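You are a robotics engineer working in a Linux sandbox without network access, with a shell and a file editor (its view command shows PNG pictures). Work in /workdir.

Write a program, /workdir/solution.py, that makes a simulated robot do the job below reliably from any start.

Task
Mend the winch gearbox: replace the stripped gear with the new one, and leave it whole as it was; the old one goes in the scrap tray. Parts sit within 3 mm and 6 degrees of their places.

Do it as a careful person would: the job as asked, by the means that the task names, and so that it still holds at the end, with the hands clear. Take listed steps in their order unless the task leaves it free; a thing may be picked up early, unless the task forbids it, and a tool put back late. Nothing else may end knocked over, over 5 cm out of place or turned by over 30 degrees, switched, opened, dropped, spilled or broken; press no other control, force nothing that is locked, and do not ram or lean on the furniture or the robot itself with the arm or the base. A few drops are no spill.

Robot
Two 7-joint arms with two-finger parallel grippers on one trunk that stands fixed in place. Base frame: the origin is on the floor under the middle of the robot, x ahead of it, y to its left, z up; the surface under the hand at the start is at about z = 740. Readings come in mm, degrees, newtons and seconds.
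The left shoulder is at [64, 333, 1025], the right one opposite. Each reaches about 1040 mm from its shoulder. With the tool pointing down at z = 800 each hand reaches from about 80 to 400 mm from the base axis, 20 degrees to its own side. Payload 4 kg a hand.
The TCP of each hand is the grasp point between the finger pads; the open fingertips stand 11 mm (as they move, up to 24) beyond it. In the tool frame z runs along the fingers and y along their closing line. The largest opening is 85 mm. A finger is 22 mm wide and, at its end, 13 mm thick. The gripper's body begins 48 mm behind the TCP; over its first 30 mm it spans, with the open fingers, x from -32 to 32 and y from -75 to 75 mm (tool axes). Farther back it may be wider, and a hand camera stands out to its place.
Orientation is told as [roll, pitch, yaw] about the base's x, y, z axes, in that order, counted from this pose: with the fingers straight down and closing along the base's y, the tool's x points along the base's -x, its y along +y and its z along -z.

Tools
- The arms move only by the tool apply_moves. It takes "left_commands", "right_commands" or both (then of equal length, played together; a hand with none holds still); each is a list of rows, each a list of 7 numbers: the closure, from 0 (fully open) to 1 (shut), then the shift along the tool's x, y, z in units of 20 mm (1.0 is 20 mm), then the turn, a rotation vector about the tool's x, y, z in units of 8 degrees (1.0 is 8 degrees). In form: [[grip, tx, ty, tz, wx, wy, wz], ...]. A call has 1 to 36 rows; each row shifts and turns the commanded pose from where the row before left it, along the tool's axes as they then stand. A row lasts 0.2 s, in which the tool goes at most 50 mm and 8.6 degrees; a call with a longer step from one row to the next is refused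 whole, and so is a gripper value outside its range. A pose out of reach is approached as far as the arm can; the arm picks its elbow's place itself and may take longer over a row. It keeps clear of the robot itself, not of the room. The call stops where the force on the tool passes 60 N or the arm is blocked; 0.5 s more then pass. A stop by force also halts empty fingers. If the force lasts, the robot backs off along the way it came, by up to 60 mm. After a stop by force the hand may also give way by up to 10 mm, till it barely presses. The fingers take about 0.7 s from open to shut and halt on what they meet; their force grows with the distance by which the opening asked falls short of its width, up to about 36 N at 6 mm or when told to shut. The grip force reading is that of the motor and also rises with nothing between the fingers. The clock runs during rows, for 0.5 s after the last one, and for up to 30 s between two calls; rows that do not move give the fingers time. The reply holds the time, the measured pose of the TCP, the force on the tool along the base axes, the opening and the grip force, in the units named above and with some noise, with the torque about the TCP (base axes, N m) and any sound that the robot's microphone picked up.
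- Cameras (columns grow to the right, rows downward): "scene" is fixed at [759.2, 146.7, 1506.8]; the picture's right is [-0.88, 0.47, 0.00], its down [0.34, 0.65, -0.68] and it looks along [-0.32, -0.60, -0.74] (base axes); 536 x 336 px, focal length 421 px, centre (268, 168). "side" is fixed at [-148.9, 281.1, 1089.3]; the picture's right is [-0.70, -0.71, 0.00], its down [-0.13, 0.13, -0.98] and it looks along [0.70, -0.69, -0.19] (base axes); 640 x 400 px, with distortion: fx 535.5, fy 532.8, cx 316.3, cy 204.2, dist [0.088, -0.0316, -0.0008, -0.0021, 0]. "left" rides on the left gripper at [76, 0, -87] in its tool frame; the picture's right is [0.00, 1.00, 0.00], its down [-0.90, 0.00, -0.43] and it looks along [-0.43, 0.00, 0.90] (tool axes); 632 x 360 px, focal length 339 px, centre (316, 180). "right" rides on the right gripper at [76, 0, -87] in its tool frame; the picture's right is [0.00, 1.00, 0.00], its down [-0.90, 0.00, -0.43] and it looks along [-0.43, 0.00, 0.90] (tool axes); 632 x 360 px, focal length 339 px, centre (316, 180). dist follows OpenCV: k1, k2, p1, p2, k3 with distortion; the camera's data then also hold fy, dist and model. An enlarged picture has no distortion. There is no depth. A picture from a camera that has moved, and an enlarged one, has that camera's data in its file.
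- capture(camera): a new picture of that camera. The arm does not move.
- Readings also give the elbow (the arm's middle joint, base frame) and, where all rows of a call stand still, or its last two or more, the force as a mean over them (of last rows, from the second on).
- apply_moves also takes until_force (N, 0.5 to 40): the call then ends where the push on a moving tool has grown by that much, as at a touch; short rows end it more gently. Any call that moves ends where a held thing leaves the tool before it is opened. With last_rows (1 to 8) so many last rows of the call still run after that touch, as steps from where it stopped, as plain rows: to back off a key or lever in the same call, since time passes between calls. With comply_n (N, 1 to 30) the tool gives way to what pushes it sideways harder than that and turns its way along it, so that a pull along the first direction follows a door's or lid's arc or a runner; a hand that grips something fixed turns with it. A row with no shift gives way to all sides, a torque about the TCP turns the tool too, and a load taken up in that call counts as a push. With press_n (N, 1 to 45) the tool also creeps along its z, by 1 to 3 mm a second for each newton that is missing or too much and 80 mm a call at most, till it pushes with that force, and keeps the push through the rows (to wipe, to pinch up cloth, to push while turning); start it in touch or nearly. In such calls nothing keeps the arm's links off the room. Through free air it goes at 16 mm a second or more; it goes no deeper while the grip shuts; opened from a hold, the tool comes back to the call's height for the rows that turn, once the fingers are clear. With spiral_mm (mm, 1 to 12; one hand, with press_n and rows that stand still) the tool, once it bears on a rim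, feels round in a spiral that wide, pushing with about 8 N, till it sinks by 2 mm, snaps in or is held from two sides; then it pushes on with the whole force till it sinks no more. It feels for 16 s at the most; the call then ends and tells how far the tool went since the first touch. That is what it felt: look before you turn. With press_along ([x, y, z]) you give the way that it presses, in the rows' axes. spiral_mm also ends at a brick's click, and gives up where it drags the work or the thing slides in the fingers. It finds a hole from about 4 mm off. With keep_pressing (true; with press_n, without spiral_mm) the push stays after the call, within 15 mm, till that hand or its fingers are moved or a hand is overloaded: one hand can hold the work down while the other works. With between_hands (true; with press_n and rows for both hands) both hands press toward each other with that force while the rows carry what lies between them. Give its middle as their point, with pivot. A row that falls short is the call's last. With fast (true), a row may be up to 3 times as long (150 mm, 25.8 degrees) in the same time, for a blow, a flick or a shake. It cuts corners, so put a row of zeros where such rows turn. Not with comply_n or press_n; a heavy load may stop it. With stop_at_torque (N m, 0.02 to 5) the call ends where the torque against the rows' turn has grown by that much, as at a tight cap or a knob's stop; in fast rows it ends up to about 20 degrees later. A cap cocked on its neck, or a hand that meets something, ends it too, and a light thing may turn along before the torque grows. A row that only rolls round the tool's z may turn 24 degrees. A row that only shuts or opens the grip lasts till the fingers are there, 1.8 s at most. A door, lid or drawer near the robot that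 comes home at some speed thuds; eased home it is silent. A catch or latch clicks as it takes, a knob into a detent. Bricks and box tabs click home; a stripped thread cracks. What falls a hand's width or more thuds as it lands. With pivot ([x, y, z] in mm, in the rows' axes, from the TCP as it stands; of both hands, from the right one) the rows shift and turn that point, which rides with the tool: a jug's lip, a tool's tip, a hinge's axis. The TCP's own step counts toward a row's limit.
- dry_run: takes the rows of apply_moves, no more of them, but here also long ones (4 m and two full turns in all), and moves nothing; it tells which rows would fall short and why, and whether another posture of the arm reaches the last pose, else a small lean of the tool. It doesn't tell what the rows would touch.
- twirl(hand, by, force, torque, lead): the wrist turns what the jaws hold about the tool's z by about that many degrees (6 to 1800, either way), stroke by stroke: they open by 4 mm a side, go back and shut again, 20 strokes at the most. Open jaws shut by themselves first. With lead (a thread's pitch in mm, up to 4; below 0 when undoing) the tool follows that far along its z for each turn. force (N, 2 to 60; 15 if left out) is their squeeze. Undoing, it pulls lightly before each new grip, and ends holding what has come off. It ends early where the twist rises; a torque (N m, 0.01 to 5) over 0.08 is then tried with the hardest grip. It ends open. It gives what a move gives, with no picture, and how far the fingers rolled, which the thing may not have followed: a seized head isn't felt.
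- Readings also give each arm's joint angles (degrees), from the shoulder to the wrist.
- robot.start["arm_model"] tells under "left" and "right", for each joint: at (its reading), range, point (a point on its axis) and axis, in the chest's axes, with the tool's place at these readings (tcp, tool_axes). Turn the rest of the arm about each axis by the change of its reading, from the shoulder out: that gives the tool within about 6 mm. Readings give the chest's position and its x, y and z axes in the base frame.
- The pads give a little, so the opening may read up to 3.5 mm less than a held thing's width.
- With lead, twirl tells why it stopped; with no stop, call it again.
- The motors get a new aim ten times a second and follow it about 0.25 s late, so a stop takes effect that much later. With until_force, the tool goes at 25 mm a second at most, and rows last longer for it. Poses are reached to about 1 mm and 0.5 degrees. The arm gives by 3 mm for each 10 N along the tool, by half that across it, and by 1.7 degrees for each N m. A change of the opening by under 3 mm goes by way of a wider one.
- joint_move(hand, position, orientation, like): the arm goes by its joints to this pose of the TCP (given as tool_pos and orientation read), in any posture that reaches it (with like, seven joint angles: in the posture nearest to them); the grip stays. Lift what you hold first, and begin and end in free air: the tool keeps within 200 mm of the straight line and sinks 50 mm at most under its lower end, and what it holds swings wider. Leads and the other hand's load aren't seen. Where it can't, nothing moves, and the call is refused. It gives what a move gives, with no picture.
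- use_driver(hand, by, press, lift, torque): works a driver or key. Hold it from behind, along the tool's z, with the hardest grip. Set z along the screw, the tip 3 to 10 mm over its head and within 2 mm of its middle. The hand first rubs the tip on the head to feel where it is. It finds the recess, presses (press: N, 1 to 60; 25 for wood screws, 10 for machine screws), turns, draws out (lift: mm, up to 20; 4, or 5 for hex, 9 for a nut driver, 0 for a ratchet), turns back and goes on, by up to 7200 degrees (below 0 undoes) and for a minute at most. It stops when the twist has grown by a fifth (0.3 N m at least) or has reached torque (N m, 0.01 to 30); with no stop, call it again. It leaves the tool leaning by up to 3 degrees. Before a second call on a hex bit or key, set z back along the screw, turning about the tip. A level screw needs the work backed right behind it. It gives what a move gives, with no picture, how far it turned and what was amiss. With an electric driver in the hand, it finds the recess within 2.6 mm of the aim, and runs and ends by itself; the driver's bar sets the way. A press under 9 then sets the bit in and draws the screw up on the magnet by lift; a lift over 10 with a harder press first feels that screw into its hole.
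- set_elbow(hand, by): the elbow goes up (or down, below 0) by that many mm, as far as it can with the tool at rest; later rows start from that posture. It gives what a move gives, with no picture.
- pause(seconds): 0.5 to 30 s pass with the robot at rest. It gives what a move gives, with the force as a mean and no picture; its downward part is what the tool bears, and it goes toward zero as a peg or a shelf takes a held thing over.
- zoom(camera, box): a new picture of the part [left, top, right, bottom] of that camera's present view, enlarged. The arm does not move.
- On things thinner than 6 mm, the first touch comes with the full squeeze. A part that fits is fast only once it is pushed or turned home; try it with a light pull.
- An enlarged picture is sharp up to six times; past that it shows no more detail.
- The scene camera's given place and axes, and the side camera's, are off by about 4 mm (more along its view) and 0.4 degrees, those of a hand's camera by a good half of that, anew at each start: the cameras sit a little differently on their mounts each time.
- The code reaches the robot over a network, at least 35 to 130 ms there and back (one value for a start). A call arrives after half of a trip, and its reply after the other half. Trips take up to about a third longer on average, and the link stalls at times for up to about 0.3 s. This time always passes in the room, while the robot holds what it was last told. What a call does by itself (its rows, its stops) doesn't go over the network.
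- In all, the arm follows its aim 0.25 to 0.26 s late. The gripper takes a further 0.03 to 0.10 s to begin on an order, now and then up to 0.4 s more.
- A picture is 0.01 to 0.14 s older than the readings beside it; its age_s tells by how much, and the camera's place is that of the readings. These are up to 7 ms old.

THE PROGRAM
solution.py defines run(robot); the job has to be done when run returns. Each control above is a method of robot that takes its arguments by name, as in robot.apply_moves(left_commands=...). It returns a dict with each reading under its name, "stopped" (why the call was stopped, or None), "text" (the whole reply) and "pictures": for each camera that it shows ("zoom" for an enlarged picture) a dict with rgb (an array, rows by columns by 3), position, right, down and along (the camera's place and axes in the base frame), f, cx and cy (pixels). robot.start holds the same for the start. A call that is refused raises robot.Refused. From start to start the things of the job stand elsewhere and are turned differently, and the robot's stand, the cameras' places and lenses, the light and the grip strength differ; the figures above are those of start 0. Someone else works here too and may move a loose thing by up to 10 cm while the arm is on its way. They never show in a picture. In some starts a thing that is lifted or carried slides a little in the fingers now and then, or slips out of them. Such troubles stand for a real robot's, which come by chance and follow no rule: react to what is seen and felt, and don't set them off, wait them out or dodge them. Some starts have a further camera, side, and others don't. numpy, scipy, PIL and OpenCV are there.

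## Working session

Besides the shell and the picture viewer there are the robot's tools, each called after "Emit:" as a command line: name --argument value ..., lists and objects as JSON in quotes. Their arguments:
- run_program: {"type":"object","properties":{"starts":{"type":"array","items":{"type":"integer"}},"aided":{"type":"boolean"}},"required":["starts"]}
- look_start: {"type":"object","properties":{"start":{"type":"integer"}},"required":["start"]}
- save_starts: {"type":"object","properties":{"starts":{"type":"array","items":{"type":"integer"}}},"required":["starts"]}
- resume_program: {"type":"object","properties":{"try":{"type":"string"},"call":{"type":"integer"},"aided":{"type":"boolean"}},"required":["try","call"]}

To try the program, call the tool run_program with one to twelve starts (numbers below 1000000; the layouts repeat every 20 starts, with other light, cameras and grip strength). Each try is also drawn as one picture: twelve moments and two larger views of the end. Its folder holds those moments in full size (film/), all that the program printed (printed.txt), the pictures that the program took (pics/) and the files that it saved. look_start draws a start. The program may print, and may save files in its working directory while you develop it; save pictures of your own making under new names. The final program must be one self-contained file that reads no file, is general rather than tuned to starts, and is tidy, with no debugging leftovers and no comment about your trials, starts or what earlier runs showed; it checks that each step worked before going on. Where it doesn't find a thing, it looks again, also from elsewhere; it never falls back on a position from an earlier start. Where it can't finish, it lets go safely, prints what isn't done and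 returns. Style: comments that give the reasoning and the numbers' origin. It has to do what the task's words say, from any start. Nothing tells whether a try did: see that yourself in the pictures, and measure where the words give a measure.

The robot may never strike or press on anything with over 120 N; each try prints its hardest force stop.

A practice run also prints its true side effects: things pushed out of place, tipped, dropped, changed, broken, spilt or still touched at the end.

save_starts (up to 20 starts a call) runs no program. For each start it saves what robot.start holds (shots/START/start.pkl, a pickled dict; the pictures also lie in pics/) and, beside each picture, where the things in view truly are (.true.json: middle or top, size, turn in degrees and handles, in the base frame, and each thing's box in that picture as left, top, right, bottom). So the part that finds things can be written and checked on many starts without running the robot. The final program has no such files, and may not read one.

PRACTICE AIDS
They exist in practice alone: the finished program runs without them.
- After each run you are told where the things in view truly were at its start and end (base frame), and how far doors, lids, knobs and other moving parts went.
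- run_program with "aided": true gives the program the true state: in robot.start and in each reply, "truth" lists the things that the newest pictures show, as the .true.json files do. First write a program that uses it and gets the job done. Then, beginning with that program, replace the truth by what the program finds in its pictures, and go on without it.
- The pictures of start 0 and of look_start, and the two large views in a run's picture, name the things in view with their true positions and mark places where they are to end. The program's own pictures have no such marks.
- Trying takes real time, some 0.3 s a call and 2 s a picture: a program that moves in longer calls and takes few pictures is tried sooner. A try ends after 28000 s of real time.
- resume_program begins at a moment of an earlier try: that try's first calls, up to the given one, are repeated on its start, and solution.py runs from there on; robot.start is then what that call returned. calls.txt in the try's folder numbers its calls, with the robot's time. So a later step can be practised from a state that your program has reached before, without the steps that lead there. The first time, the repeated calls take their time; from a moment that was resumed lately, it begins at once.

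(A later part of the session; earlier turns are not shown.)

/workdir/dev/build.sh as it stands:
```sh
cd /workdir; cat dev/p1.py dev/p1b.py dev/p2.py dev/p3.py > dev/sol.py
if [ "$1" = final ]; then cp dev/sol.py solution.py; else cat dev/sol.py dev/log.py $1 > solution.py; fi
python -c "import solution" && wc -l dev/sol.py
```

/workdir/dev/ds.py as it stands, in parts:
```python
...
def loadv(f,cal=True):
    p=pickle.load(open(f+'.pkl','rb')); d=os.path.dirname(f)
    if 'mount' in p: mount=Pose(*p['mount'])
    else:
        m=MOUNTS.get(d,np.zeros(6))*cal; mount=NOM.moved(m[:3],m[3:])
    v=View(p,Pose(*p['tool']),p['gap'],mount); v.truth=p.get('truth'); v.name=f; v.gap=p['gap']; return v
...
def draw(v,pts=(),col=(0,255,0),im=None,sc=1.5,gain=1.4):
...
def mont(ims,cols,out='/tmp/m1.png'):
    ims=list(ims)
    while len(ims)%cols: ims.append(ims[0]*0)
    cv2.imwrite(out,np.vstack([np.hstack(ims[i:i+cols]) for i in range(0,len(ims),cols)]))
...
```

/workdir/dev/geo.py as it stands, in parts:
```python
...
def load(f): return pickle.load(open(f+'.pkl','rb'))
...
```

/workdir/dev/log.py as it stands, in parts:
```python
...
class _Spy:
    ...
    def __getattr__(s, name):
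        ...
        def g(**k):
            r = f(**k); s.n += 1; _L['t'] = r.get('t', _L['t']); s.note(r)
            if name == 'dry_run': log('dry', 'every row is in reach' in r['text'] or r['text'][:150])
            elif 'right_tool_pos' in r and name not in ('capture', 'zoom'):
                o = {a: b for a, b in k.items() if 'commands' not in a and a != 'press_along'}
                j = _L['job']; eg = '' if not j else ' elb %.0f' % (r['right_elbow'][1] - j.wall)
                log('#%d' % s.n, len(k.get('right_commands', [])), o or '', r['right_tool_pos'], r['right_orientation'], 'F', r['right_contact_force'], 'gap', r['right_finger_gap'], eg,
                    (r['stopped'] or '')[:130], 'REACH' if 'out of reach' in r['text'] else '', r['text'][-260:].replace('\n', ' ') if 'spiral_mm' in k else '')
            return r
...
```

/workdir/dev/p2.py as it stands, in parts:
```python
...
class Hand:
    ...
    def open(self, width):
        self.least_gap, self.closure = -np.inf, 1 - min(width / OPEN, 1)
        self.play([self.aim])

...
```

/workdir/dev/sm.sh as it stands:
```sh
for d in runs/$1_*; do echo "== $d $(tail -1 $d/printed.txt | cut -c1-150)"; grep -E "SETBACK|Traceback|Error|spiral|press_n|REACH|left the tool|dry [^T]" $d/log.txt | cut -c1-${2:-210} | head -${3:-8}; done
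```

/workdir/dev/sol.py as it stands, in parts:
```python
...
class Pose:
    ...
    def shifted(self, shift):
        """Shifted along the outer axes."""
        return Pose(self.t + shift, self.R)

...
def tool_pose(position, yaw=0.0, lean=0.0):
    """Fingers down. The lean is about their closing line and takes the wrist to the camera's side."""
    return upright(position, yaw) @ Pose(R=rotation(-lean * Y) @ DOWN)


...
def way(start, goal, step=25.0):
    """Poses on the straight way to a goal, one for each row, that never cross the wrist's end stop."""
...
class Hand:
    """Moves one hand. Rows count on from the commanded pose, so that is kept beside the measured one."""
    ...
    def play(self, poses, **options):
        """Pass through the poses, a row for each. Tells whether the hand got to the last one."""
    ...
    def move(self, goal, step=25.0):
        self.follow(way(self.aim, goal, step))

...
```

Emit:
run_program --starts '[201,202,203,204,205,206,207,208,209,210,212,214]' --aided true

```text
start 201: the program ran to its end; ended at 220 s after 129 calls; force stops 0; side effects: none; picture: runs/014_start201/film.png
truly, at the start (base frame, mm): new gear middle [532.0, -450.0, 751.0], turned -6.0 degrees; gearbox cover middle [638.0, -442.0, 800.0], turned -90.0 degrees; stripped gear middle [638.0, -428.0, 790.0], turned -90.0 degrees; scrap tray top [422.0, -430.0, 744.0], turned -95.0 degrees; scrap tray middle [422.0, -430.0, 751.0], turned -95.0 degrees; folded orange t-shirt middle [505.0, -202.0, 771.0], turned -89.0 degrees; folded orange t-shirt middle [508.0, -198.0, 750.0], turned -91.0 degrees; microfiber cloth middle [694.0, -54.0, 759.0]
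truly, at the end (base frame, mm): new gear middle [638.0, -428.0, 790.0], turned -9.0 degrees; gearbox cover middle [735.0, -277.0, 762.0], turned -89.0 degrees; stripped gear middle [419.0, -429.0, 755.0], turned -86.0 degrees; scrap tray top [422.0, -430.0, 744.0], turned -95.0 degrees; gearbox leaflet middle [901.0, -354.0, 873.0], turned -91.0 degrees; folded orange t-shirt middle [505.0, -202.0, 771.0], turned -89.0 degrees; microfiber cloth middle [694.0, -54.0, 759.0]; folded orange t-shirt middle [508.0, -198.0, 750.0], turned -91.0 degrees; scrap cup middle [858.0, -38.0, 770.0], turned -100.0 degrees; scrap tray middle [422.0, -430.0, 751.0], turned -95.0 degrees
Stopped, as the cover was not found. Not done: putting the cover back

start 202: the program ran to its end; ended at 210 s after 125 calls; force stops 0; side effects: none; picture: runs/014_start202/film.png
truly, at the start (base frame, mm): new gear middle [527.0, -438.0, 751.0], turned 50.0 degrees; gearbox cover middle [638.0, -492.0, 800.0], turned -90.0 degrees; stripped gear middle [638.0, -478.0, 790.0], turned -90.0 degrees; scrap tray top [470.0, -534.0, 744.0], turned 2.0 degrees; folded orange t-shirt middle [505.0, -252.0, 771.0], turned -89.0 degrees; scrap tray middle [470.0, -534.0, 751.0], turned 2.0 degrees; folded orange t-shirt middle [508.0, -248.0, 750.0], turned -91.0 degrees; microfiber cloth middle [694.0, -104.0, 759.0]
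truly, at the end (base frame, mm): new gear middle [638.0, -478.0, 790.0], turned 49.0 degrees; gearbox cover middle [724.0, -312.0, 762.0], turned -84.0 degrees; stripped gear middle [468.0, -537.0, 755.0], turned -86.0 degrees; folded orange t-shirt middle [505.0, -252.0, 771.0], turned -89.0 degrees; folded orange t-shirt middle [508.0, -248.0, 750.0], turned -91.0 degrees; gearbox leaflet middle [914.0, -380.0, 873.0], turned -94.0 degrees; microfiber cloth middle [694.0, -104.0, 759.0]; scrap tray middle [470.0, -534.0, 751.0], turned 2.0 degrees; scrap cup middle [858.0, -88.0, 770.0], turned -100.0 degrees
Stopped, as the cover was not found. Not done: putting the cover back

start 203: the program ran to its end; ended at 113 s after 70 calls; force stops 0; side effects: none; picture: runs/014_start203/film.png
truly, at the start (base frame, mm): new gear middle [533.0, -263.0, 751.0], turned 163.0 degrees; gearbox cover middle [638.0, -342.0, 800.0], turned -90.0 degrees; stripped gear middle [638.0, -328.0, 790.0], turned -90.0 degrees; scrap tray top [468.0, -396.0, 744.0], turned -92.0 degrees; folded orange t-shirt middle [505.0, -102.0, 771.0], turned -89.0 degrees; folded orange t-shirt middle [508.0, -98.0, 750.0], turned -91.0 degrees; scrap tray middle [468.0, -396.0, 751.0], turned -92.0 degrees; microfiber cloth middle [694.0, 46.0, 759.0]
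truly, at the end (base frame, mm): new gear middle [533.0, -263.0, 751.0], turned 163.0 degrees; gearbox cover middle [655.0, -264.0, 794.0], turned -86.0 degrees; stripped gear middle [638.0, -329.0, 790.0], turned -89.0 degrees; scrap tray top [468.0, -396.0, 744.0], turned -92.0 degrees; folded orange t-shirt middle [505.0, -102.0, 771.0], turned -89.0 degrees; folded orange t-shirt middle [508.0, -98.0, 750.0], turned -91.0 degrees; gearbox leaflet middle [918.0, -231.0, 873.0], turned -88.0 degrees; microfiber cloth middle [694.0, 46.0, 759.0]; scrap cup middle [858.0, 62.0, 770.0], turned -100.0 degrees; scrap tray middle [468.0, -396.0, 751.0], turned -92.0 degrees
Stopped, as the cover was not found. Not done: taking the cover off, scrapping the stripped gear, fitting the new gear, putting the cover back

start 204: the program ran to its end; ended at 203 s after 121 calls; force stops 0; side effects: none; picture: runs/014_start204/film.png
truly, at the start (base frame, mm): new gear middle [434.0, -418.0, 751.0], turned -95.0 degrees; gearbox cover middle [538.0, -492.0, 800.0], turned -90.0 degrees; stripped gear middle [538.0, -478.0, 790.0], turned -90.0 degrees; scrap tray top [399.0, -545.0, 744.0], turned -95.0 degrees; scrap tray middle [399.0, -545.0, 751.0], turned -95.0 degrees; folded orange t-shirt middle [405.0, -252.0, 771.0], turned -89.0 degrees; microfiber cloth middle [594.0, -104.0, 759.0]; folded orange t-shirt middle [408.0, -248.0, 750.0], turned -91.0 degrees; gearbox leaflet middle [797.0, -376.0, 873.0], turned -92.0 degrees
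truly, at the end (base frame, mm): new gear middle [538.0, -478.0, 790.0], turned -115.0 degrees; gearbox cover middle [538.0, -492.0, 800.0], turned -90.0 degrees; stripped gear middle [396.0, -544.0, 755.0], turned -86.0 degrees; scrap tray top [399.0, -545.0, 744.0], turned -95.0 degrees; scrap tray middle [399.0, -545.0, 751.0], turned -95.0 degrees; gearbox leaflet middle [797.0, -376.0, 873.0], turned -92.0 degrees; folded orange t-shirt middle [405.0, -252.0, 771.0], turned -89.0 degrees; folded orange t-shirt middle [408.0, -248.0, 750.0], turned -91.0 degrees; microfiber cloth middle [594.0, -104.0, 759.0]; cloth tray middle [623.0, 433.0, 752.0], turned -90.0 degrees
The gearbox is mended.

start 205: the program ran to its end; ended at 186 s after 111 calls; force stops 0; side effects: none; picture: runs/014_start205/film.png
truly, at the start (base frame, mm): new gear middle [542.0, -444.0, 751.0], turned -84.0 degrees; gearbox cover middle [688.0, -492.0, 800.0], turned -90.0 degrees; stripped gear middle [688.0, -478.0, 790.0], turned -90.0 degrees; scrap tray top [527.0, -547.0, 744.0], turned 118.0 degrees; scrap tray middle [527.0, -547.0, 751.0], turned 118.0 degrees; folded orange t-shirt middle [555.0, -252.0, 771.0], turned -89.0 degrees; folded orange t-shirt middle [558.0, -248.0, 750.0], turned -91.0 degrees
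truly, at the end (base frame, mm): new gear middle [688.0, -478.0, 790.0], turned -90.0 degrees; gearbox cover middle [688.0, -492.0, 800.0], turned -90.0 degrees; stripped gear middle [527.0, -547.0, 755.0], turned -86.0 degrees; scrap tray top [527.0, -547.0, 744.0], turned 118.0 degrees; scrap tray middle [527.0, -547.0, 751.0], turned 118.0 degrees; gearbox leaflet middle [959.0, -379.0, 873.0], turned -88.0 degrees; folded orange t-shirt middle [555.0, -252.0, 771.0], turned -89.0 degrees; folded orange t-shirt middle [558.0, -248.0, 750.0], turned -91.0 degrees; microfiber cloth middle [744.0, -104.0, 759.0]
The gearbox is mended.

start 206: the program ran to its end; ended at 184 s after 107 calls; force stops 0; side effects: none; picture: runs/014_start206/film.png
truly, at the start (base frame, mm): new gear middle [449.0, -473.0, 751.0], turned -123.0 degrees; gearbox cover middle [538.0, -392.0, 800.0], turned -90.0 degrees; stripped gear middle [538.0, -378.0, 790.0], turned -90.0 degrees; scrap tray top [321.0, -421.0, 744.0], turned 144.0 degrees; folded orange t-shirt middle [405.0, -152.0, 771.0], turned -89.0 degrees; folded orange t-shirt middle [408.0, -148.0, 750.0], turned -91.0 degrees; microfiber cloth middle [594.0, -4.0, 759.0]; scrap tray middle [321.0, -421.0, 751.0], turned 144.0 degrees
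truly, at the end (base frame, mm): new gear middle [538.0, -378.0, 790.0], turned -104.0 degrees; gearbox cover middle [538.0, -393.0, 800.0], turned -90.0 degrees; stripped gear middle [320.0, -420.0, 755.0], turned -86.0 degrees; scrap tray top [321.0, -421.0, 744.0], turned 144.0 degrees; scrap tray middle [321.0, -421.0, 751.0], turned 144.0 degrees; gearbox leaflet middle [814.0, -298.0, 873.0], turned -92.0 degrees; folded orange t-shirt middle [405.0, -152.0, 771.0], turned -89.0 degrees; folded orange t-shirt middle [408.0, -148.0, 750.0], turned -91.0 degrees; microfiber cloth middle [594.0, -4.0, 759.0]
The gearbox is mended.

start 207: the program ran to its end; ended at 180 s after 106 calls; force stops 0; side effects: none; picture: runs/014_start207/film.png
truly, at the start (base frame, mm): new gear middle [392.0, -486.0, 751.0], turned 153.0 degrees; gearbox cover middle [538.0, -392.0, 800.0], turned -90.0 degrees; stripped gear middle [538.0, -378.0, 790.0], turned -90.0 degrees; scrap tray top [386.0, -373.0, 744.0], turned 157.0 degrees; folded orange t-shirt middle [405.0, -152.0, 771.0], turned -89.0 degrees; folded orange t-shirt middle [408.0, -148.0, 750.0], turned -91.0 degrees; scrap tray middle [386.0, -373.0, 751.0], turned 157.0 degrees; microfiber cloth middle [594.0, -4.0, 759.0]
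truly, at the end (base frame, mm): new gear middle [538.0, -379.0, 790.0], turned -160.0 degrees; gearbox cover middle [538.0, -392.0, 800.0], turned -90.0 degrees; stripped gear middle [384.0, -371.0, 755.0], turned -86.0 degrees; scrap tray top [386.0, -373.0, 744.0], turned 157.0 degrees; scrap tray middle [386.0, -373.0, 751.0], turned 157.0 degrees; gearbox leaflet middle [809.0, -263.0, 873.0], turned -88.0 degrees; folded orange t-shirt middle [405.0, -152.0, 771.0], turned -89.0 degrees; folded orange t-shirt middle [408.0, -148.0, 750.0], turned -91.0 degrees; microfiber cloth middle [594.0, -4.0, 759.0]
The gearbox is mended.

start 208: the program ran to its end; ended at 179 s after 106 calls; force stops 0; side effects: none; picture: runs/014_start208/film.png
truly, at the start (base frame, mm): new gear middle [411.0, -405.0, 751.0], turned -16.0 degrees; gearbox cover middle [588.0, -442.0, 800.0], turned -90.0 degrees; stripped gear middle [588.0, -428.0, 790.0], turned -90.0 degrees; scrap tray top [441.0, -495.0, 744.0], turned -84.0 degrees; folded orange t-shirt middle [455.0, -202.0, 771.0], turned -89.0 degrees; folded orange t-shirt middle [458.0, -198.0, 750.0], turned -91.0 degrees; scrap tray middle [441.0, -495.0, 751.0], turned -84.0 degrees; microfiber cloth middle [644.0, -54.0, 759.0]
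truly, at the end (base frame, mm): new gear middle [588.0, -428.0, 790.0], turned -21.0 degrees; gearbox cover middle [588.0, -442.0, 800.0], turned -90.0 degrees; stripped gear middle [439.0, -495.0, 755.0], turned -86.0 degrees; scrap tray top [441.0, -495.0, 744.0], turned -84.0 degrees; scrap tray middle [441.0, -495.0, 751.0], turned -84.0 degrees; gearbox leaflet middle [839.0, -308.0, 873.0], turned -91.0 degrees; folded orange t-shirt middle [455.0, -202.0, 771.0], turned -89.0 degrees; folded orange t-shirt middle [458.0, -198.0, 750.0], turned -91.0 degrees; microfiber cloth middle [644.0, -54.0, 759.0]
The gearbox is mended.

start 209: the program ran to its end; ended at 187 s after 108 calls; force stops 0; side effects: none; picture: runs/014_start209/film.png
truly, at the start (base frame, mm): new gear middle [462.0, -326.0, 751.0], turned 176.0 degrees; gearbox cover middle [538.0, -342.0, 800.0], turned -90.0 degrees; stripped gear middle [538.0, -328.0, 790.0], turned -90.0 degrees; scrap tray top [331.0, -319.0, 744.0], turned -121.0 degrees; folded orange t-shirt middle [405.0, -102.0, 771.0], turned -89.0 degrees; folded orange t-shirt middle [408.0, -98.0, 750.0], turned -91.0 degrees; scrap tray middle [331.0, -319.0, 751.0], turned -121.0 degrees; microfiber cloth middle [594.0, 46.0, 759.0]
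truly, at the end (base frame, mm): new gear middle [538.0, -329.0, 790.0], turned 173.0 degrees; gearbox cover middle [538.0, -342.0, 800.0], turned -90.0 degrees; stripped gear middle [328.0, -317.0, 755.0], turned -86.0 degrees; scrap tray top [331.0, -319.0, 744.0], turned -121.0 degrees; scrap tray middle [331.0, -319.0, 751.0], turned -121.0 degrees; gearbox leaflet middle [811.0, -228.0, 873.0], turned -88.0 degrees; folded orange t-shirt middle [405.0, -102.0, 771.0], turned -89.0 degrees; folded orange t-shirt middle [408.0, -98.0, 750.0], turned -91.0 degrees; microfiber cloth middle [594.0, 46.0, 759.0]
The gearbox is mended.

start 210: the program ran to its end; ended at 160 s after 97 calls; force stops 0; side effects: none; picture: runs/014_start210/film.png
truly, at the start (base frame, mm): new gear middle [347.0, -343.0, 751.0], turned -23.0 degrees; gearbox cover middle [588.0, -342.0, 800.0], turned -90.0 degrees; stripped gear middle [588.0, -328.0, 790.0], turned -90.0 degrees; scrap tray top [463.0, -319.0, 744.0], turned -177.0 degrees; folded orange t-shirt middle [455.0, -102.0, 771.0], turned -89.0 degrees; scrap tray middle [463.0, -319.0, 751.0], turned -177.0 degrees; folded orange t-shirt middle [458.0, -98.0, 750.0], turned -91.0 degrees; microfiber cloth middle [644.0, 46.0, 759.0]; gearbox leaflet middle [841.0, -211.0, 873.0], turned -86.0 degrees; scrap cup middle [808.0, 62.0, 770.0], turned -100.0 degrees
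truly, at the end (base frame, mm): new gear middle [486.0, -315.0, 764.0], turned -71.0 degrees; gearbox cover middle [619.0, -172.0, 762.0], turned -90.0 degrees; stripped gear middle [456.0, -321.0, 755.0], turned -82.0 degrees; scrap tray top [462.0, -319.0, 744.0], turned -177.0 degrees; gearbox leaflet middle [841.0, -211.0, 873.0], turned -86.0 degrees; scrap tray middle [462.0, -319.0, 751.0], turned -177.0 degrees; scrap cup middle [808.0, 62.0, 770.0], turned -100.0 degrees; microfiber cloth middle [644.0, 46.0, 759.0]; folded orange t-shirt middle [455.0, -102.0, 771.0], turned -89.0 degrees; folded orange t-shirt middle [458.0, -98.0, 750.0], turned -91.0 degrees
Stopped, as the hand was held up on its way. Not done: fitting the new gear, putting the cover back

start 212: the program ran to its end; ended at 125 s after 76 calls; force stops 0; side effects: none; picture: runs/014_start212/film.png
truly, at the start (base frame, mm): new gear middle [734.0, -514.0, 751.0], turned -86.0 degrees; gearbox cover middle [638.0, -442.0, 800.0], turned -90.0 degrees; stripped gear middle [638.0, -428.0, 790.0], turned -90.0 degrees; scrap tray top [498.0, -434.0, 744.0], turned -30.0 degrees; folded orange t-shirt middle [505.0, -202.0, 771.0], turned -89.0 degrees; folded orange t-shirt middle [508.0, -198.0, 750.0], turned -91.0 degrees; scrap tray middle [498.0, -434.0, 751.0], turned -30.0 degrees; microfiber cloth middle [694.0, -54.0, 759.0]
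truly, at the end (base frame, mm): new gear middle [734.0, -514.0, 751.0], turned -86.0 degrees; gearbox cover middle [668.0, -273.0, 762.0], turned -90.0 degrees; stripped gear middle [496.0, -433.0, 755.0], turned -86.0 degrees; scrap tray top [498.0, -434.0, 744.0], turned -30.0 degrees; scrap tray middle [498.0, -434.0, 751.0], turned -30.0 degrees; gearbox leaflet middle [902.0, -323.0, 873.0], turned -92.0 degrees; folded orange t-shirt middle [505.0, -202.0, 771.0], turned -89.0 degrees; folded orange t-shirt middle [508.0, -198.0, 750.0], turned -91.0 degrees
Stopped, as the hand was held up on its way. Not done: fitting the new gear, putting the cover back

start 214: the program ran to its end; ended at 181 s after 106 calls; force stops 0; side effects: none; picture: runs/014_start214/film.png
truly, at the start (base frame, mm): new gear middle [473.0, -536.0, 751.0], turned 170.0 degrees; gearbox cover middle [538.0, -442.0, 800.0], turned -90.0 degrees; stripped gear middle [538.0, -428.0, 790.0], turned -90.0 degrees; scrap tray top [394.0, -402.0, 744.0], turned -112.0 degrees; folded orange t-shirt middle [405.0, -202.0, 771.0], turned -89.0 degrees; folded orange t-shirt middle [408.0, -198.0, 750.0], turned -91.0 degrees; microfiber cloth middle [594.0, -54.0, 759.0]; scrap tray middle [394.0, -402.0, 751.0], turned -112.0 degrees; scrap cup middle [758.0, -38.0, 770.0], turned -100.0 degrees
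truly, at the end (base frame, mm): new gear middle [538.0, -428.0, 790.0], turned -132.0 degrees; gearbox cover middle [538.0, -442.0, 800.0], turned -90.0 degrees; stripped gear middle [393.0, -401.0, 755.0], turned -86.0 degrees; scrap tray top [394.0, -402.0, 744.0], turned -112.0 degrees; scrap tray middle [394.0, -402.0, 751.0], turned -112.0 degrees; gearbox leaflet middle [795.0, -338.0, 873.0], turned -87.0 degrees; folded orange t-shirt middle [405.0, -202.0, 771.0], turned -89.0 degrees; folded orange t-shirt middle [408.0, -198.0, 750.0], turned -91.0 degrees; microfiber cloth middle [594.0, -54.0, 759.0]
The gearbox is mended.
```

```bash
cd /workdir && bash dev/sm.sh 014 200 3; for s in 210 212; do echo; grep -n -B9 -A7 -m1 SETBACK runs/014_start$s/log.txt | cut -c1-230; done; for s in 201 202 203; do grep TRUTH.*cover runs/014_start$s/log.txt | tail -2;  grep -B3 -m1 SETBACK runs/014_start$s/log.txt | cut -c1-160; done
```

```text
== runs/014_start201 Stopped, as the cover was not found. Not done: putting the cover back
 165.9   SETBACK the cover has been moved
 174.3   SETBACK the cover was not found
 184.6   SETBACK the cover was not found
== runs/014_start202 Stopped, as the cover was not found. Not done: putting the cover back
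 143.8   #81 3 {'press_n': 8, 'spiral_mm': 3} [637.2, -478.6, 815.4] [0.3, -1.9, -3.6] F [-0.2, 0.2, 0.5] gap 17.5  elb 328 stopped in row 3 (right hand): it sank and bears again, or is held from two 
 160.5   SETBACK the cover has been moved
 168.3   SETBACK the cover was not found
== runs/014_start203 Stopped, as the cover was not found. Not done: taking the cover off, scrapping the stripped gear, fitting the new gear, putting the cover back
  60.9   #38 16  [668.2, -177.9, 868.8] [-0.1, 0.0, 0.1] F [-0.3, 0.6, -0.7] gap 0.0  elb 378 stopped in row 12 (right hand): the held thing left the tool; the commanded pose is now the measured one  
  60.9   SETBACK the part slipped out of the fingers
  68.7   SETBACK the cover was not found
== runs/014_start204 The gearbox is mended.
 119.3   SETBACK the new gear has been moved
 157.0   #94 3 {'press_n': 8, 'spiral_mm': 3} [537.6, -477.7, 821.9] [-0.4, -1.0, -2.9] F [1.2, -0.7, -0.3] gap 16.7  elb 347 stopped in row 3 (right hand): it sank and bears again, or is held from tw
 162.6   #95 25 {'press_n': 5} [538.2, -478.0, 815.8] [-0.4, -1.0, -2.8] F [1.0, -0.8, 3.1] gap 16.7  elb 345   
== runs/014_start205 The gearbox is mended.
== runs/014_start206 The gearbox is mended.
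 144.2   #81 3 {'press_n': 8, 'spiral_mm': 3} [533.8, -378.8, 813.9] [0.3, -12.9, 5.2] F [0.3, -0.3, 1.5] gap 16.9  elb 213 stopped in row 3 (right hand): it sank and bears again, or is held from two 
== runs/014_start207 The gearbox is mended.
== runs/014_start208 The gearbox is mended.
== runs/014_start209 The gearbox is mended.
 144.3   #81 3 {'press_n': 8, 'spiral_mm': 3} [539.6, -328.3, 814.4] [-0.6, -0.3, -3.2] F [-0.4, -0.4, -0.2] gap 17.7  elb 344 stopped in row 3 (right hand): it sank and bears again, or is held from t
 179.3   #102 3 {'press_n': 8, 'spiral_mm': 3} [536.9, -342.5, 833.1] [0.1, 0.3, -0.1] F [0.8, 0.0, 1.2] gap 35.9  elb 328 stopped in row 3 (right hand): it sank and bears again, or is held from two s
== runs/014_start210 Stopped, as the hand was held up on its way. Not done: fitting the new gear, putting the cover back
 127.4  #77 19  [588.4, -327.6, 849.7] [-0.4, -0.1, -3.9] F [-0.1, 0.4, 0.1] gap 0.2  elb 355 stopped in row 19 (right hand): the held thing left the tool; the commanded pose is now the measured one  
 127.4  SETBACK the part slipped out of the fingers
 157.6   #95 17  [778.7, -303.5, 859.7] [-0.1, 0.0, 0.3] F [0.0, -0.7, 0.0] gap 85.2  elb 196  REACH 
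== runs/014_start212 Stopped, as the hand was held up on its way. Not done: fitting the new gear, putting the cover back
 122.8   #74 13  [697.0, -483.6, 898.8] [0.1, 0.1, 0.0] F [0.4, -0.2, 0.2] gap 85.1  elb 295  REACH 
 122.8   SETBACK the hand was held up on its way
 124.6   #76 6  [697.1, -482.4, 906.5] [0.0, -0.4, 0.5] F [-0.7, -0.7, 0.0] gap 85.1  elb 300  REACH 
== runs/014_start214 The gearbox is mended.

140- 116.5   < refine (v24) (0.90,<[ 347.2 -342.7  740.8] y-6.5 t0.2>) cpu 0.0
141- 118.1   #73 5  [347.1, -344.1, 798.9] [-0.2, 0.0, -6.6] F [0.6, -0.3, -0.2] gap 30.3  elb 368   
142- 120.3   #74 8 {'until_force': 5} [347.1, -343.6, 776.6] [-0.3, 0.0, -6.5] F [-0.2, -0.2, 0.6] gap 30.3  elb 372   
143- 121.4   #75 1  [347.0, -343.1, 777.0] [-0.2, 0.0, -6.6] F [-0.3, 0.2, 0.8] gap 17.3  elb 370   
144- 123.2      TRUTH new gear [348.0, -343.0, 773.0] yaw -24.0 tilt 0
145- 123.2   #76 6 {'until_force': 20} [347.3, -343.0, 798.6] [-0.2, 0.0, -6.6] F [0.5, 0.4, 0.1] gap 17.3  elb 370   
146- 127.4     TRUTH new gear [486.0, -315.0, 764.0] yaw -71.0 tilt 37
147- 127.4     TRUTH stripped gear [456.0, -321.0, 755.0] yaw -82.0 tilt 0
148- 127.4  #77 19  [588.4, -327.6, 849.7] [-0.4, -0.1, -3.9] F [-0.1, 0.4, 0.1] gap 0.2  elb 355 stopped in row 19 (right hand): the held thing left the tool; the commanded pose is now the measured one  
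149: 127.4  SETBACK the part slipped out of the fingers
150- 127.4 > recover
151- 127.4  > let_go
152- 128.3   #78 1  [588.4, -327.6, 849.8] [-0.4, -0.1, -3.9] F [0.4, 0.4, 0.5] gap 12.1  elb 355   
153- 130.1   #79 6  [589.4, -327.5, 880.2] [-0.4, -0.2, -3.9] F [-0.4, -0.8, -0.5] gap 12.1  elb 351   
154- 130.1 > fit_new_gear
155- 130.1  > find_gear new gear
156- 132.2   #80 8  [589.1, -328.6, 922.5] [-0.2, 0.2, -0.1] F [-0.4, -0.5, 0.1] gap 12.1  elb 342   

131- 109.4 < scrap_old_gear  True cpu 0.4
132- 109.4 > fit_new_gear
133- 109.4  > find_gear new gear
134- 111.3   #69 1  [496.5, -433.7, 852.2] [0.1, 0.1, 0.0] F [0.7, -0.8, -0.4] gap 85.1  elb 403   
135- 114.9   #70 15  [388.2, -412.8, 1040.8] [0.1, 0.1, 0.0] F [-0.2, 0.3, -0.5] gap 85.1  elb 414   
136- 114.9   look v26 (360, 632) <[ 388.2 -412.8 1040.8] y-0.0 t0.1>
137- 119.7   #72 17  [638.2, -462.6, 979.1] [0.1, 0.0, 0.0] F [-1.0, 1.0, -0.6] gap 85.1  elb 322   
138- 119.7   look v27 (360, 632) <[ 638.2 -462.6  979.1] y-0.0 t0.1>
139- 122.8   #74 13  [697.0, -483.6, 898.8] [0.1, 0.1, 0.0] F [0.4, -0.2, 0.2] gap 85.1  elb 295  REACH 
140: 122.8   SETBACK the hand was held up on its way
141- 122.8 > recover
142- 122.8  > let_go
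143- 123.6   #75 1  [697.0, -483.6, 898.9] [0.1, 0.0, 0.0] F [0.3, -0.1, 0.5] gap 85.1  elb 294   
144- 124.6   #76 6  [697.1, -482.4, 906.5] [0.0, -0.4, 0.5] F [-0.7, -0.7, 0.0] gap 85.1  elb 300  REACH 
145- 124.6   SETBACK the hand was held up on its way
146- 124.6 END
  66.7      TRUTH gearbox cover [705.0, -272.0, 762.0] yaw -90.0 tilt 0
 165.9      TRUTH gearbox cover [735.0, -277.0, 762.0] yaw -89.0 tilt 0
 165.9   #96 9  [706.1, -272.0, 839.0] [-0.1, 0.1, 0.7] F [-0.1, 0.6, -0.3] gap 46.8  elb 424   
 165.9   look v33 (360, 632) <[ 706.1 -272.   839. ] y0.7 t0.1>
 165.9   < refine (v33) (0.03,<[ 705.3 -272.1  739.8] y0.3 t0.3>) cpu 0.0
 165.9   SETBACK the cover has been moved
  60.1      TRUTH gearbox cover [670.0, -322.0, 762.0] yaw -90.0 tilt 0
 160.5      TRUTH gearbox cover [724.0, -312.0, 762.0] yaw -84.0 tilt 0
 160.5   #92 9  [669.5, -323.1, 839.8] [0.0, 0.5, -0.1] F [0.1, -1.1, 0.3] gap 47.6  elb 410   
 160.5   look v29 (360, 632) <[ 669.5 -323.1  839.8] y-0.1 t0.5>
 160.5   < refine (v29) (0.07,<[ 669.4 -322.5  739.8] y-0.3 t0.2>) cpu 0.0
 160.5   SETBACK the cover has been moved
  58.0      TRUTH gearbox cover [637.0, -343.0, 820.0] yaw -90.0 tilt 1
  60.9      TRUTH gearbox cover [655.0, -264.0, 794.0] yaw -86.0 tilt 31
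  58.0  > set_down <[ 667.9 -172.2  740.1] y0.1 t0.0>
  60.9      TRUTH gearbox cover [655.0, -264.0, 794.0] yaw -86.0 tilt 31
  60.9   #38 16  [668.2, -177.9, 868.8] [-0.1, 0.0, 0.1] F [-0.3, 0.6, -0.7] gap 0.0  elb 378 stopped in row 12 (right hand): the held thing left the tool; the 
  60.9   SETBACK the part slipped out of the fingers
```

```bash
cd /workdir && sed -i "s/'REACH' if 'out of reach' in r\['text'\] else ''/'REACH ' + str(r['right_joint angles']) + r['text'][max(0,r['text'].find('out of reach')-80):][:400].replace('\\\\n',' ') if 'out of reach' in r['text'] else ''/" dev/log.py && bash dev/build.sh && grep -n "^7[0-9]" runs/014_start212/calls.txt | cut -c1-200 | head -8; cat > dev/show.py <<'EOF'
from ds import *
ims=[]
for f in sys.argv[2:]:
    ims.append(draw(loadv(f.replace('.pkl','')),sc=1))
mont(ims,int(sys.argv[1]))
EOF
python dev/show.py 3 runs/014_start210/v2[5-9].pkl runs/014_start203/v1[3-4].pkl runs/014_start202/v3[01].pkl
```

```text
957 dev/sol.py
70:70 114.9 s apply_moves
71:71 115.0 s capture
72:72 119.7 s apply_moves
73:73 119.7 s capture
74:74 122.8 s apply_moves
75:75 123.6 s apply_moves
76:76 124.6 s apply_moves
```

View /tmp/m1.png

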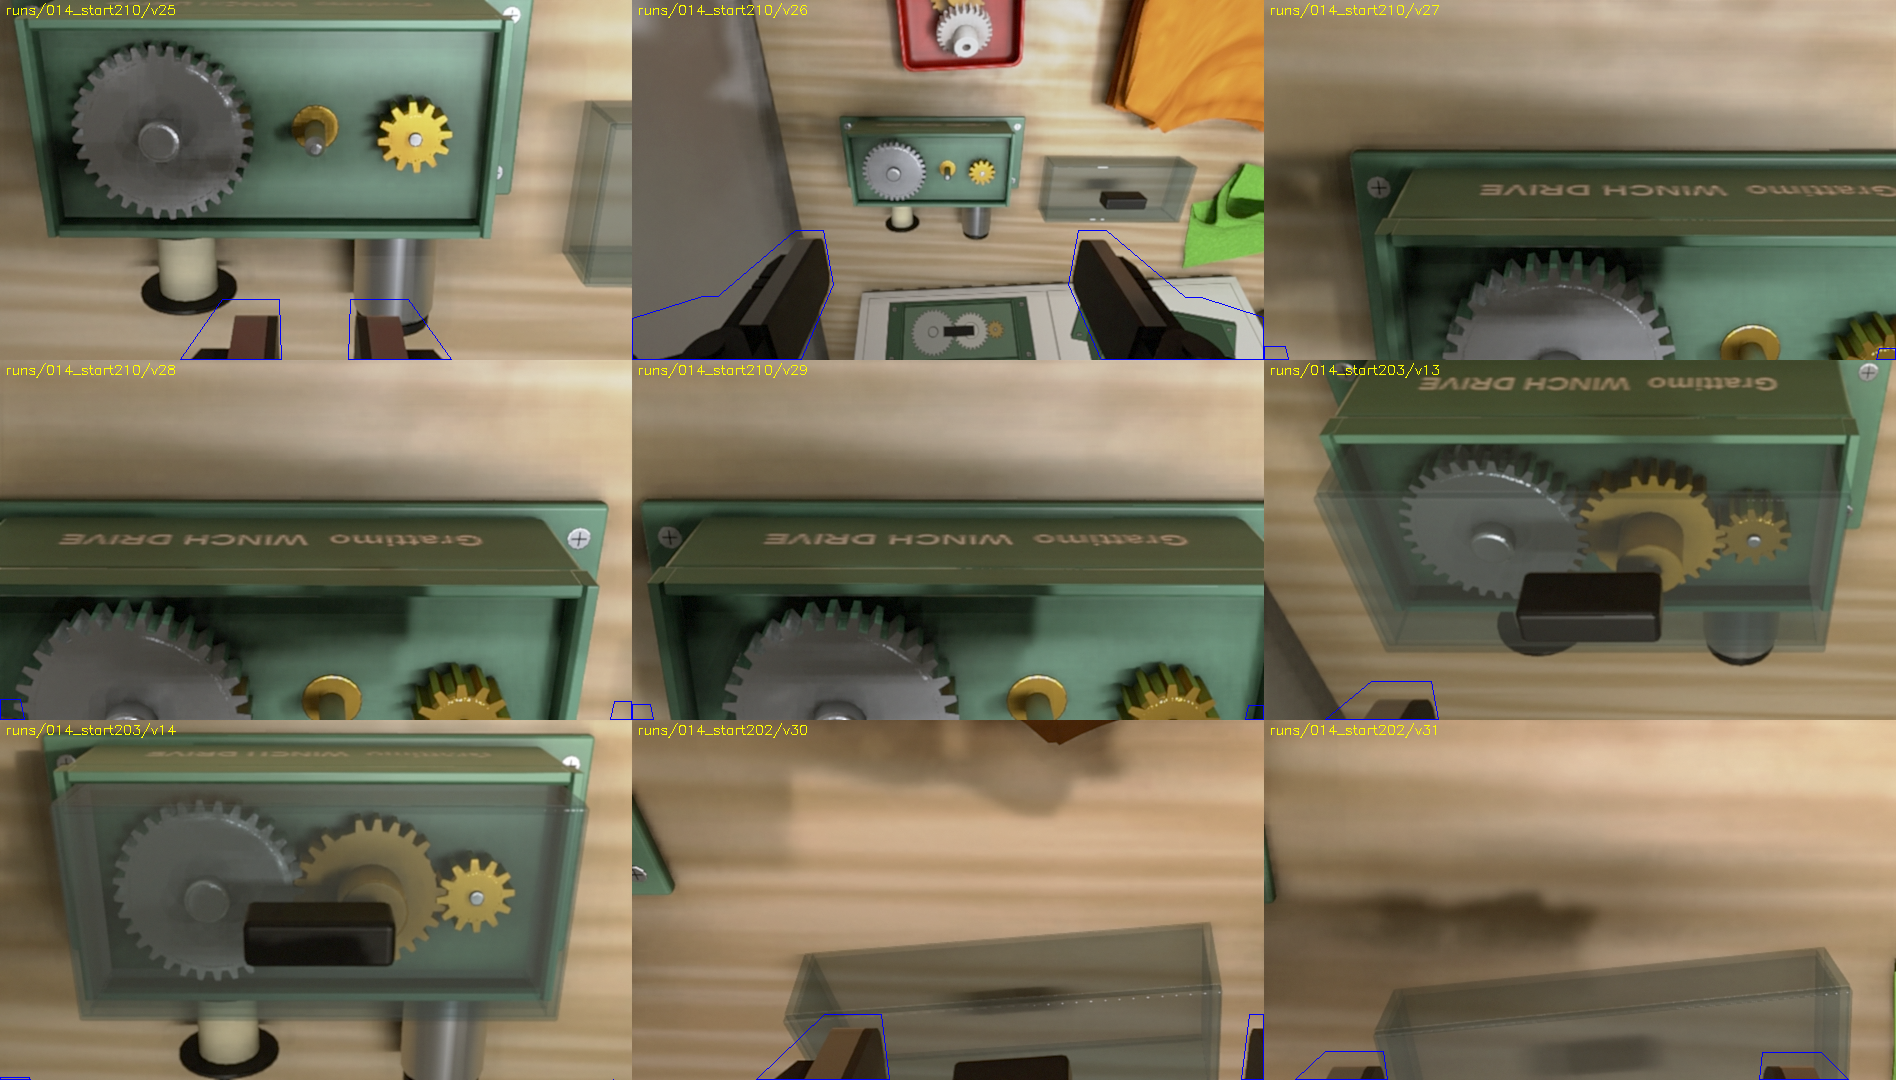

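Emit:
run_program --starts '[212]' --aided true

```text
start 212: the program ran to its end; ended at 127 s after 78 calls; force stops 0; side effects: none; picture: runs/015_start212/film.png
truly, at the start (base frame, mm): new gear middle [734.0, -514.0, 751.0], turned -86.0 degrees; gearbox cover middle [638.0, -442.0, 800.0], turned -90.0 degrees; stripped gear middle [638.0, -428.0, 790.0], turned -90.0 degrees; scrap tray top [498.0, -434.0, 744.0], turned -30.0 degrees; folded orange t-shirt middle [505.0, -202.0, 771.0], turned -89.0 degrees; folded orange t-shirt middle [508.0, -198.0, 750.0], turned -91.0 degrees; scrap tray middle [498.0, -434.0, 751.0], turned -30.0 degrees; microfiber cloth middle [694.0, -54.0, 759.0]
truly, at the end (base frame, mm): new gear middle [734.0, -514.0, 751.0], turned -86.0 degrees; gearbox cover middle [667.0, -273.0, 762.0], turned -90.0 degrees; stripped gear middle [497.0, -433.0, 755.0], turned -86.0 degrees; scrap tray top [498.0, -434.0, 744.0], turned -30.0 degrees; scrap tray middle [498.0, -434.0, 751.0], turned -30.0 degrees; gearbox leaflet middle [902.0, -323.0, 873.0], turned -92.0 degrees; folded orange t-shirt middle [505.0, -202.0, 771.0], turned -89.0 degrees; folded orange t-shirt middle [508.0, -198.0, 750.0], turned -91.0 degrees
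Stopped, as the hand was held up on its way. Not done: fitting the new gear, putting the cover back
```

```bash
cd /workdir && grep REACH runs/015_start212/log.txt | cut -c1-700; python - <<'EOF'
import pickle
s=pickle.load(open('/workdir/shots/12/start.pkl','rb'))
print(s['arm_model']['right']); print(s['right_joint angles'], s['right_elbow'],s['right_tool_pos'])
EOF
```

```text
 125.1   #76 13  [696.0, -484.8, 897.7] [0.3, 0.0, 0.0] F [-0.3, -0.8, -0.5] gap 85.2  elb 297  REACH [-175.5, -74.6, -83.8, 43.8, -83.7, 105.5, -139.0].8, 43.8, -83.7, 105.5, -139.0] right_elbow: [463.3, -287.6, 1132.1] right hand out of reach, approached as far as the arm can: row 7 (row 7: joint 1 at its end (1 is at the shoulder); short by 17.0 mm and 0.0 degrees) right joints allow a turn about the tool's z of: [30.0, -310.0] chest position: [0.1, -0.1, 1024.8] chest axes: [[1.0, 0.0, 0.0], [0.0, 1.0, 0.0], [0.0, 0.0, 1.0]] 
 126.9   #78 6  [696.7, -483.2, 905.8] [0.3, -0.1, 0.5] F [0.6, 0.1, 0.3] gap 85.2  elb 296  REACH [-175.7, -73.9, -83.8, 43.0, -83.5, 106.0, -139.1].8, 43.0, -83.5, 106.0, -139.1] right_elbow: [460.5, -288.6, 1134.9] right hand out of reach, approached as far as the arm can: row 2 (row 2: joint 1 at its end (1 is at the shoulder); short by 8.0 mm and 0.0 degrees) right joints allow a turn about the tool's z of: [30.0, -310.0] chest position: [0.1, -0.1, 1024.8] chest axes: [[1.0, 0.0, 0.0], [0.0, 1.0, 0.0], [0.0, 0.0, 1.0]] 
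{'at': [4.16, 14.52, 38.29, 96.47, -9.39, 72.26, -143.85], 'range': [[-175.0, 175.0], [-126.0, 126.0], [-175.0, 175.0], [2.0, 145.0], [-175.0, 175.0], [-117.0, 117.0], [-175.0, 175.0]], 'point': [[60.0, -330.0, -128.4], [60.4, -335.4, 0.0], [113.5, -337.9, 203.7], [169.5, -328.8, 406.3], [333.3, -440.6, 341.9], [414.9, -499.9, 309.6], [415.1, -499.8, 142.1]], 'axis': [[0.0, 0.0, 1.0], [-0.0726, 0.9974, 0.0], [-0.25, -0.0182, -0.9681], [0.5414, 0.8263, -0.1553], [-0.7695, 0.5614, 0.3046], [0.5894, 0.8078, 0.0], [-0.0002, 0.0001, 1.0]], 'slides': [False, False, False, False, False, False, False], 'tcp': [415.1, -499.8, 0.1], 'tool_axes': [[-1.0, -0.0005, -0.0002], [-0.0005, 1.0, -0.0001], [0.0002, -0.0001, -1.0]]}
[4.2, 14.5, 38.3, 96.5, -9.4, 72.3, -143.9] [171.9, -330.5, 1432.2] [415.3, -499.6, 1024.9]
```

```bash
cd /workdir && python - <<'EOF'
import pickle
for i in range(20):
    s=pickle.load(open(f'/workdir/shots/{i}/start.pkl','rb'))
    print(i,s['right_joint angles'], s['right_elbow'],s['right_tool_pos'])
EOF
cat > solution.py <<'EOF'
EOF
cat dev/sol.py > solution.py; cat >> solution.py <<'EOF'
def run(robot):
    f=open('log.txt','w')
    left = Hand(robot, "left"); left.move(left.aim.shifted([0, 260, 30]), 40)
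    h=Hand(robot,'right'); last={}
    rd=h.read
    def read(r): rd(r); last['r']=r
    h.read=read
    def show(tag):
        r=last['r']; print(tag,r['t'],r['right_tool_pos'],r['right_orientation'],np.round(r['right_joint angles']).astype(int),np.round(r['right_elbow']).astype(int),r['stopped'],file=f,flush=True)
    def go(p,yaw=0,lean=0):
        h.play(way(h.aim,tool_pose(p,yaw,lean))+[tool_pose(p,yaw,lean)]*2); show('go')
    def up():
        r=robot.set_elbow(hand='right',by=300); h.read(r); show('  elbow '+r['text'][-0:0]); return r
    for mode in range(2):
      for p,yaw,lean in [([638,-442,900],0,0),([638,-442,900],-30,0),([638,-442,900],45,0),([638,-442,900],0,0),([420,-412,1000],0,-25),([600,-300,960],0,0),([670,-272,830],0,0),([638,-430,850],0,0),([330,-434,850],0,0),([330,-412,1000],0,-25),([638,-462,980],0,0),([734,-484,860],0,0),([600,-400,880],270,0),([734,-484,860],270,12),([600,-400,880],270,0),([600,-400,880],0,0)]:
        go(p,yaw,lean)
        if mode: r=up()
    print(r['text'],file=f)
    r=robot.joint_move(hand='right',position=[550,-250,1000],orientation=[0,0,0],like=[0,30,0,80,0,70,-150]); h.read(r); show('jm'); print(r['text'],file=f)
EOF
```

```text
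0 [-43.8, -4.7, -14.3, 109.1, -1.2, 75.5, -150.2] [30.2, -306.4, 1442.8] [297.6, -454.8, 1055.7]
1 [-94.3, -24.8, -55.9, 119.3, -21.0, 76.1, -133.7] [65.5, -151.4, 1405.1] [280.7, -364.4, 1017.2]
2 [-4.4, 6.8, 29.6, 104.7, -3.6, 69.4, -144.9] [112.3, -337.4, 1442.4] [357.4, -503.6, 1021.5]
3 [-100.4, -29.8, -61.0, 110.6, -25.8, 85.6, -134.8] [87.3, -115.3, 1384.5] [314.9, -335.2, 1050.0]
4 [4.7, 26.8, 45.3, 79.7, -18.9, 81.2, -139.7] [253.0, -320.8, 1399.8] [494.1, -517.5, 1039.1]
5 [-96.7, -28.3, -51.4, 107.2, -21.9, 91.3, -131.6] [76.7, -122.5, 1390.9] [290.2, -356.2, 1087.8]
6 [24.7, 13.9, 57.8, 86.3, -11.7, 86.2, -146.8] [160.3, -293.2, 1434.7] [426.5, -459.6, 1100.7]
7 [-53.9, -5.9, -22.4, 102.7, -2.3, 82.8, -148.1] [25.7, -298.7, 1445.5] [296.9, -455.2, 1093.9]
8 [-1.7, 8.7, 32.8, 102.7, -5.0, 70.1, -144.1] [128.6, -338.6, 1439.9] [369.7, -506.4, 1023.2]
9 [-93.8, -23.6, -58.5, 119.5, -20.7, 74.3, -136.6] [63.5, -156.9, 1406.8] [287.2, -359.3, 1011.5]
10 [-95.9, -27.4, -54.0, 105.5, -21.9, 91.4, -135.3] [71.7, -132.7, 1395.8] [300.6, -348.0, 1091.4]
11 [-27.5, 0.2, 4.6, 101.1, 0.0, 78.7, -148.0] [58.9, -334.3, 1446.0] [324.5, -493.8, 1074.5]
12 [4.2, 14.5, 38.3, 96.5, -9.4, 72.3, -143.9] [171.9, -330.5, 1432.2] [415.3, -499.6, 1024.9]
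13 [-95.1, -26.6, -54.1, 102.6, -21.3, 93.6, -137.3] [66.4, -136.9, 1397.0] [304.2, -344.8, 1106.3]
14 [23.8, 13.5, 56.8, 86.1, -11.3, 86.4, -147.0] [158.5, -296.9, 1434.6] [425.0, -461.0, 1102.6]
15 [-83.3, -22.2, -46.0, 106.9, -15.7, 89.0, -140.2] [33.2, -167.7, 1412.0] [279.0, -365.1, 1095.8]
16 [-96.3, -27.8, -51.7, 104.2, -21.6, 93.6, -133.3] [73.7, -128.5, 1395.8] [294.3, -353.1, 1102.7]
17 [-95.9, -27.3, -54.1, 113.9, -21.9, 83.4, -132.3] [73.6, -131.4, 1395.4] [286.9, -359.3, 1048.3]
18 [-95.6, -26.5, -57.6, 112.0, -22.3, 83.5, -136.3] [68.0, -136.1, 1401.5] [300.9, -348.0, 1051.4]
19 [8.4, 11.2, 33.7, 104.5, -6.7, 66.3, -152.5] [145.0, -323.1, 1438.7] [403.5, -450.3, 1000.4]
```

Emit:
run_program --starts '[12]' --aided true

```text
start 12: the program ran to its end; ended at 136 s after 54 calls; force stops 0; side effects: none; picture: runs/016_start12/film.png
truly, at the start (base frame, mm): new gear middle [734.0, -514.0, 751.0], turned -86.0 degrees; gearbox cover middle [638.0, -442.0, 800.0], turned -90.0 degrees; stripped gear middle [638.0, -428.0, 790.0], turned -90.0 degrees; scrap tray top [498.0, -434.0, 744.0], turned -30.0 degrees; scrap tray middle [498.0, -434.0, 751.0], turned -30.0 degrees; microfiber cloth middle [694.0, -54.0, 759.0]; folded orange t-shirt middle [505.0, -202.0, 771.0], turned -89.0 degrees; folded orange t-shirt middle [508.0, -198.0, 750.0], turned -91.0 degrees; scrap cup middle [858.0, -38.0, 770.0], turned -100.0 degrees
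truly, at the end (base frame, mm): new gear middle [734.0, -514.0, 751.0], turned -86.0 degrees; gearbox cover middle [638.0, -442.0, 800.0], turned -90.0 degrees; stripped gear middle [638.0, -428.0, 790.0], turned -90.0 degrees; scrap tray top [498.0, -434.0, 744.0], turned -30.0 degrees; folded orange t-shirt middle [505.0, -202.0, 771.0], turned -89.0 degrees; folded orange t-shirt middle [508.0, -198.0, 750.0], turned -91.0 degrees; scrap tray middle [498.0, -434.0, 751.0], turned -30.0 degrees; microfiber cloth middle [694.0, -54.0, 759.0]; gearbox leaflet middle [902.0, -322.0, 873.0], turned -92.0 degrees; scrap cup middle [858.0, -38.0, 770.0], turned -100.0 degrees
```

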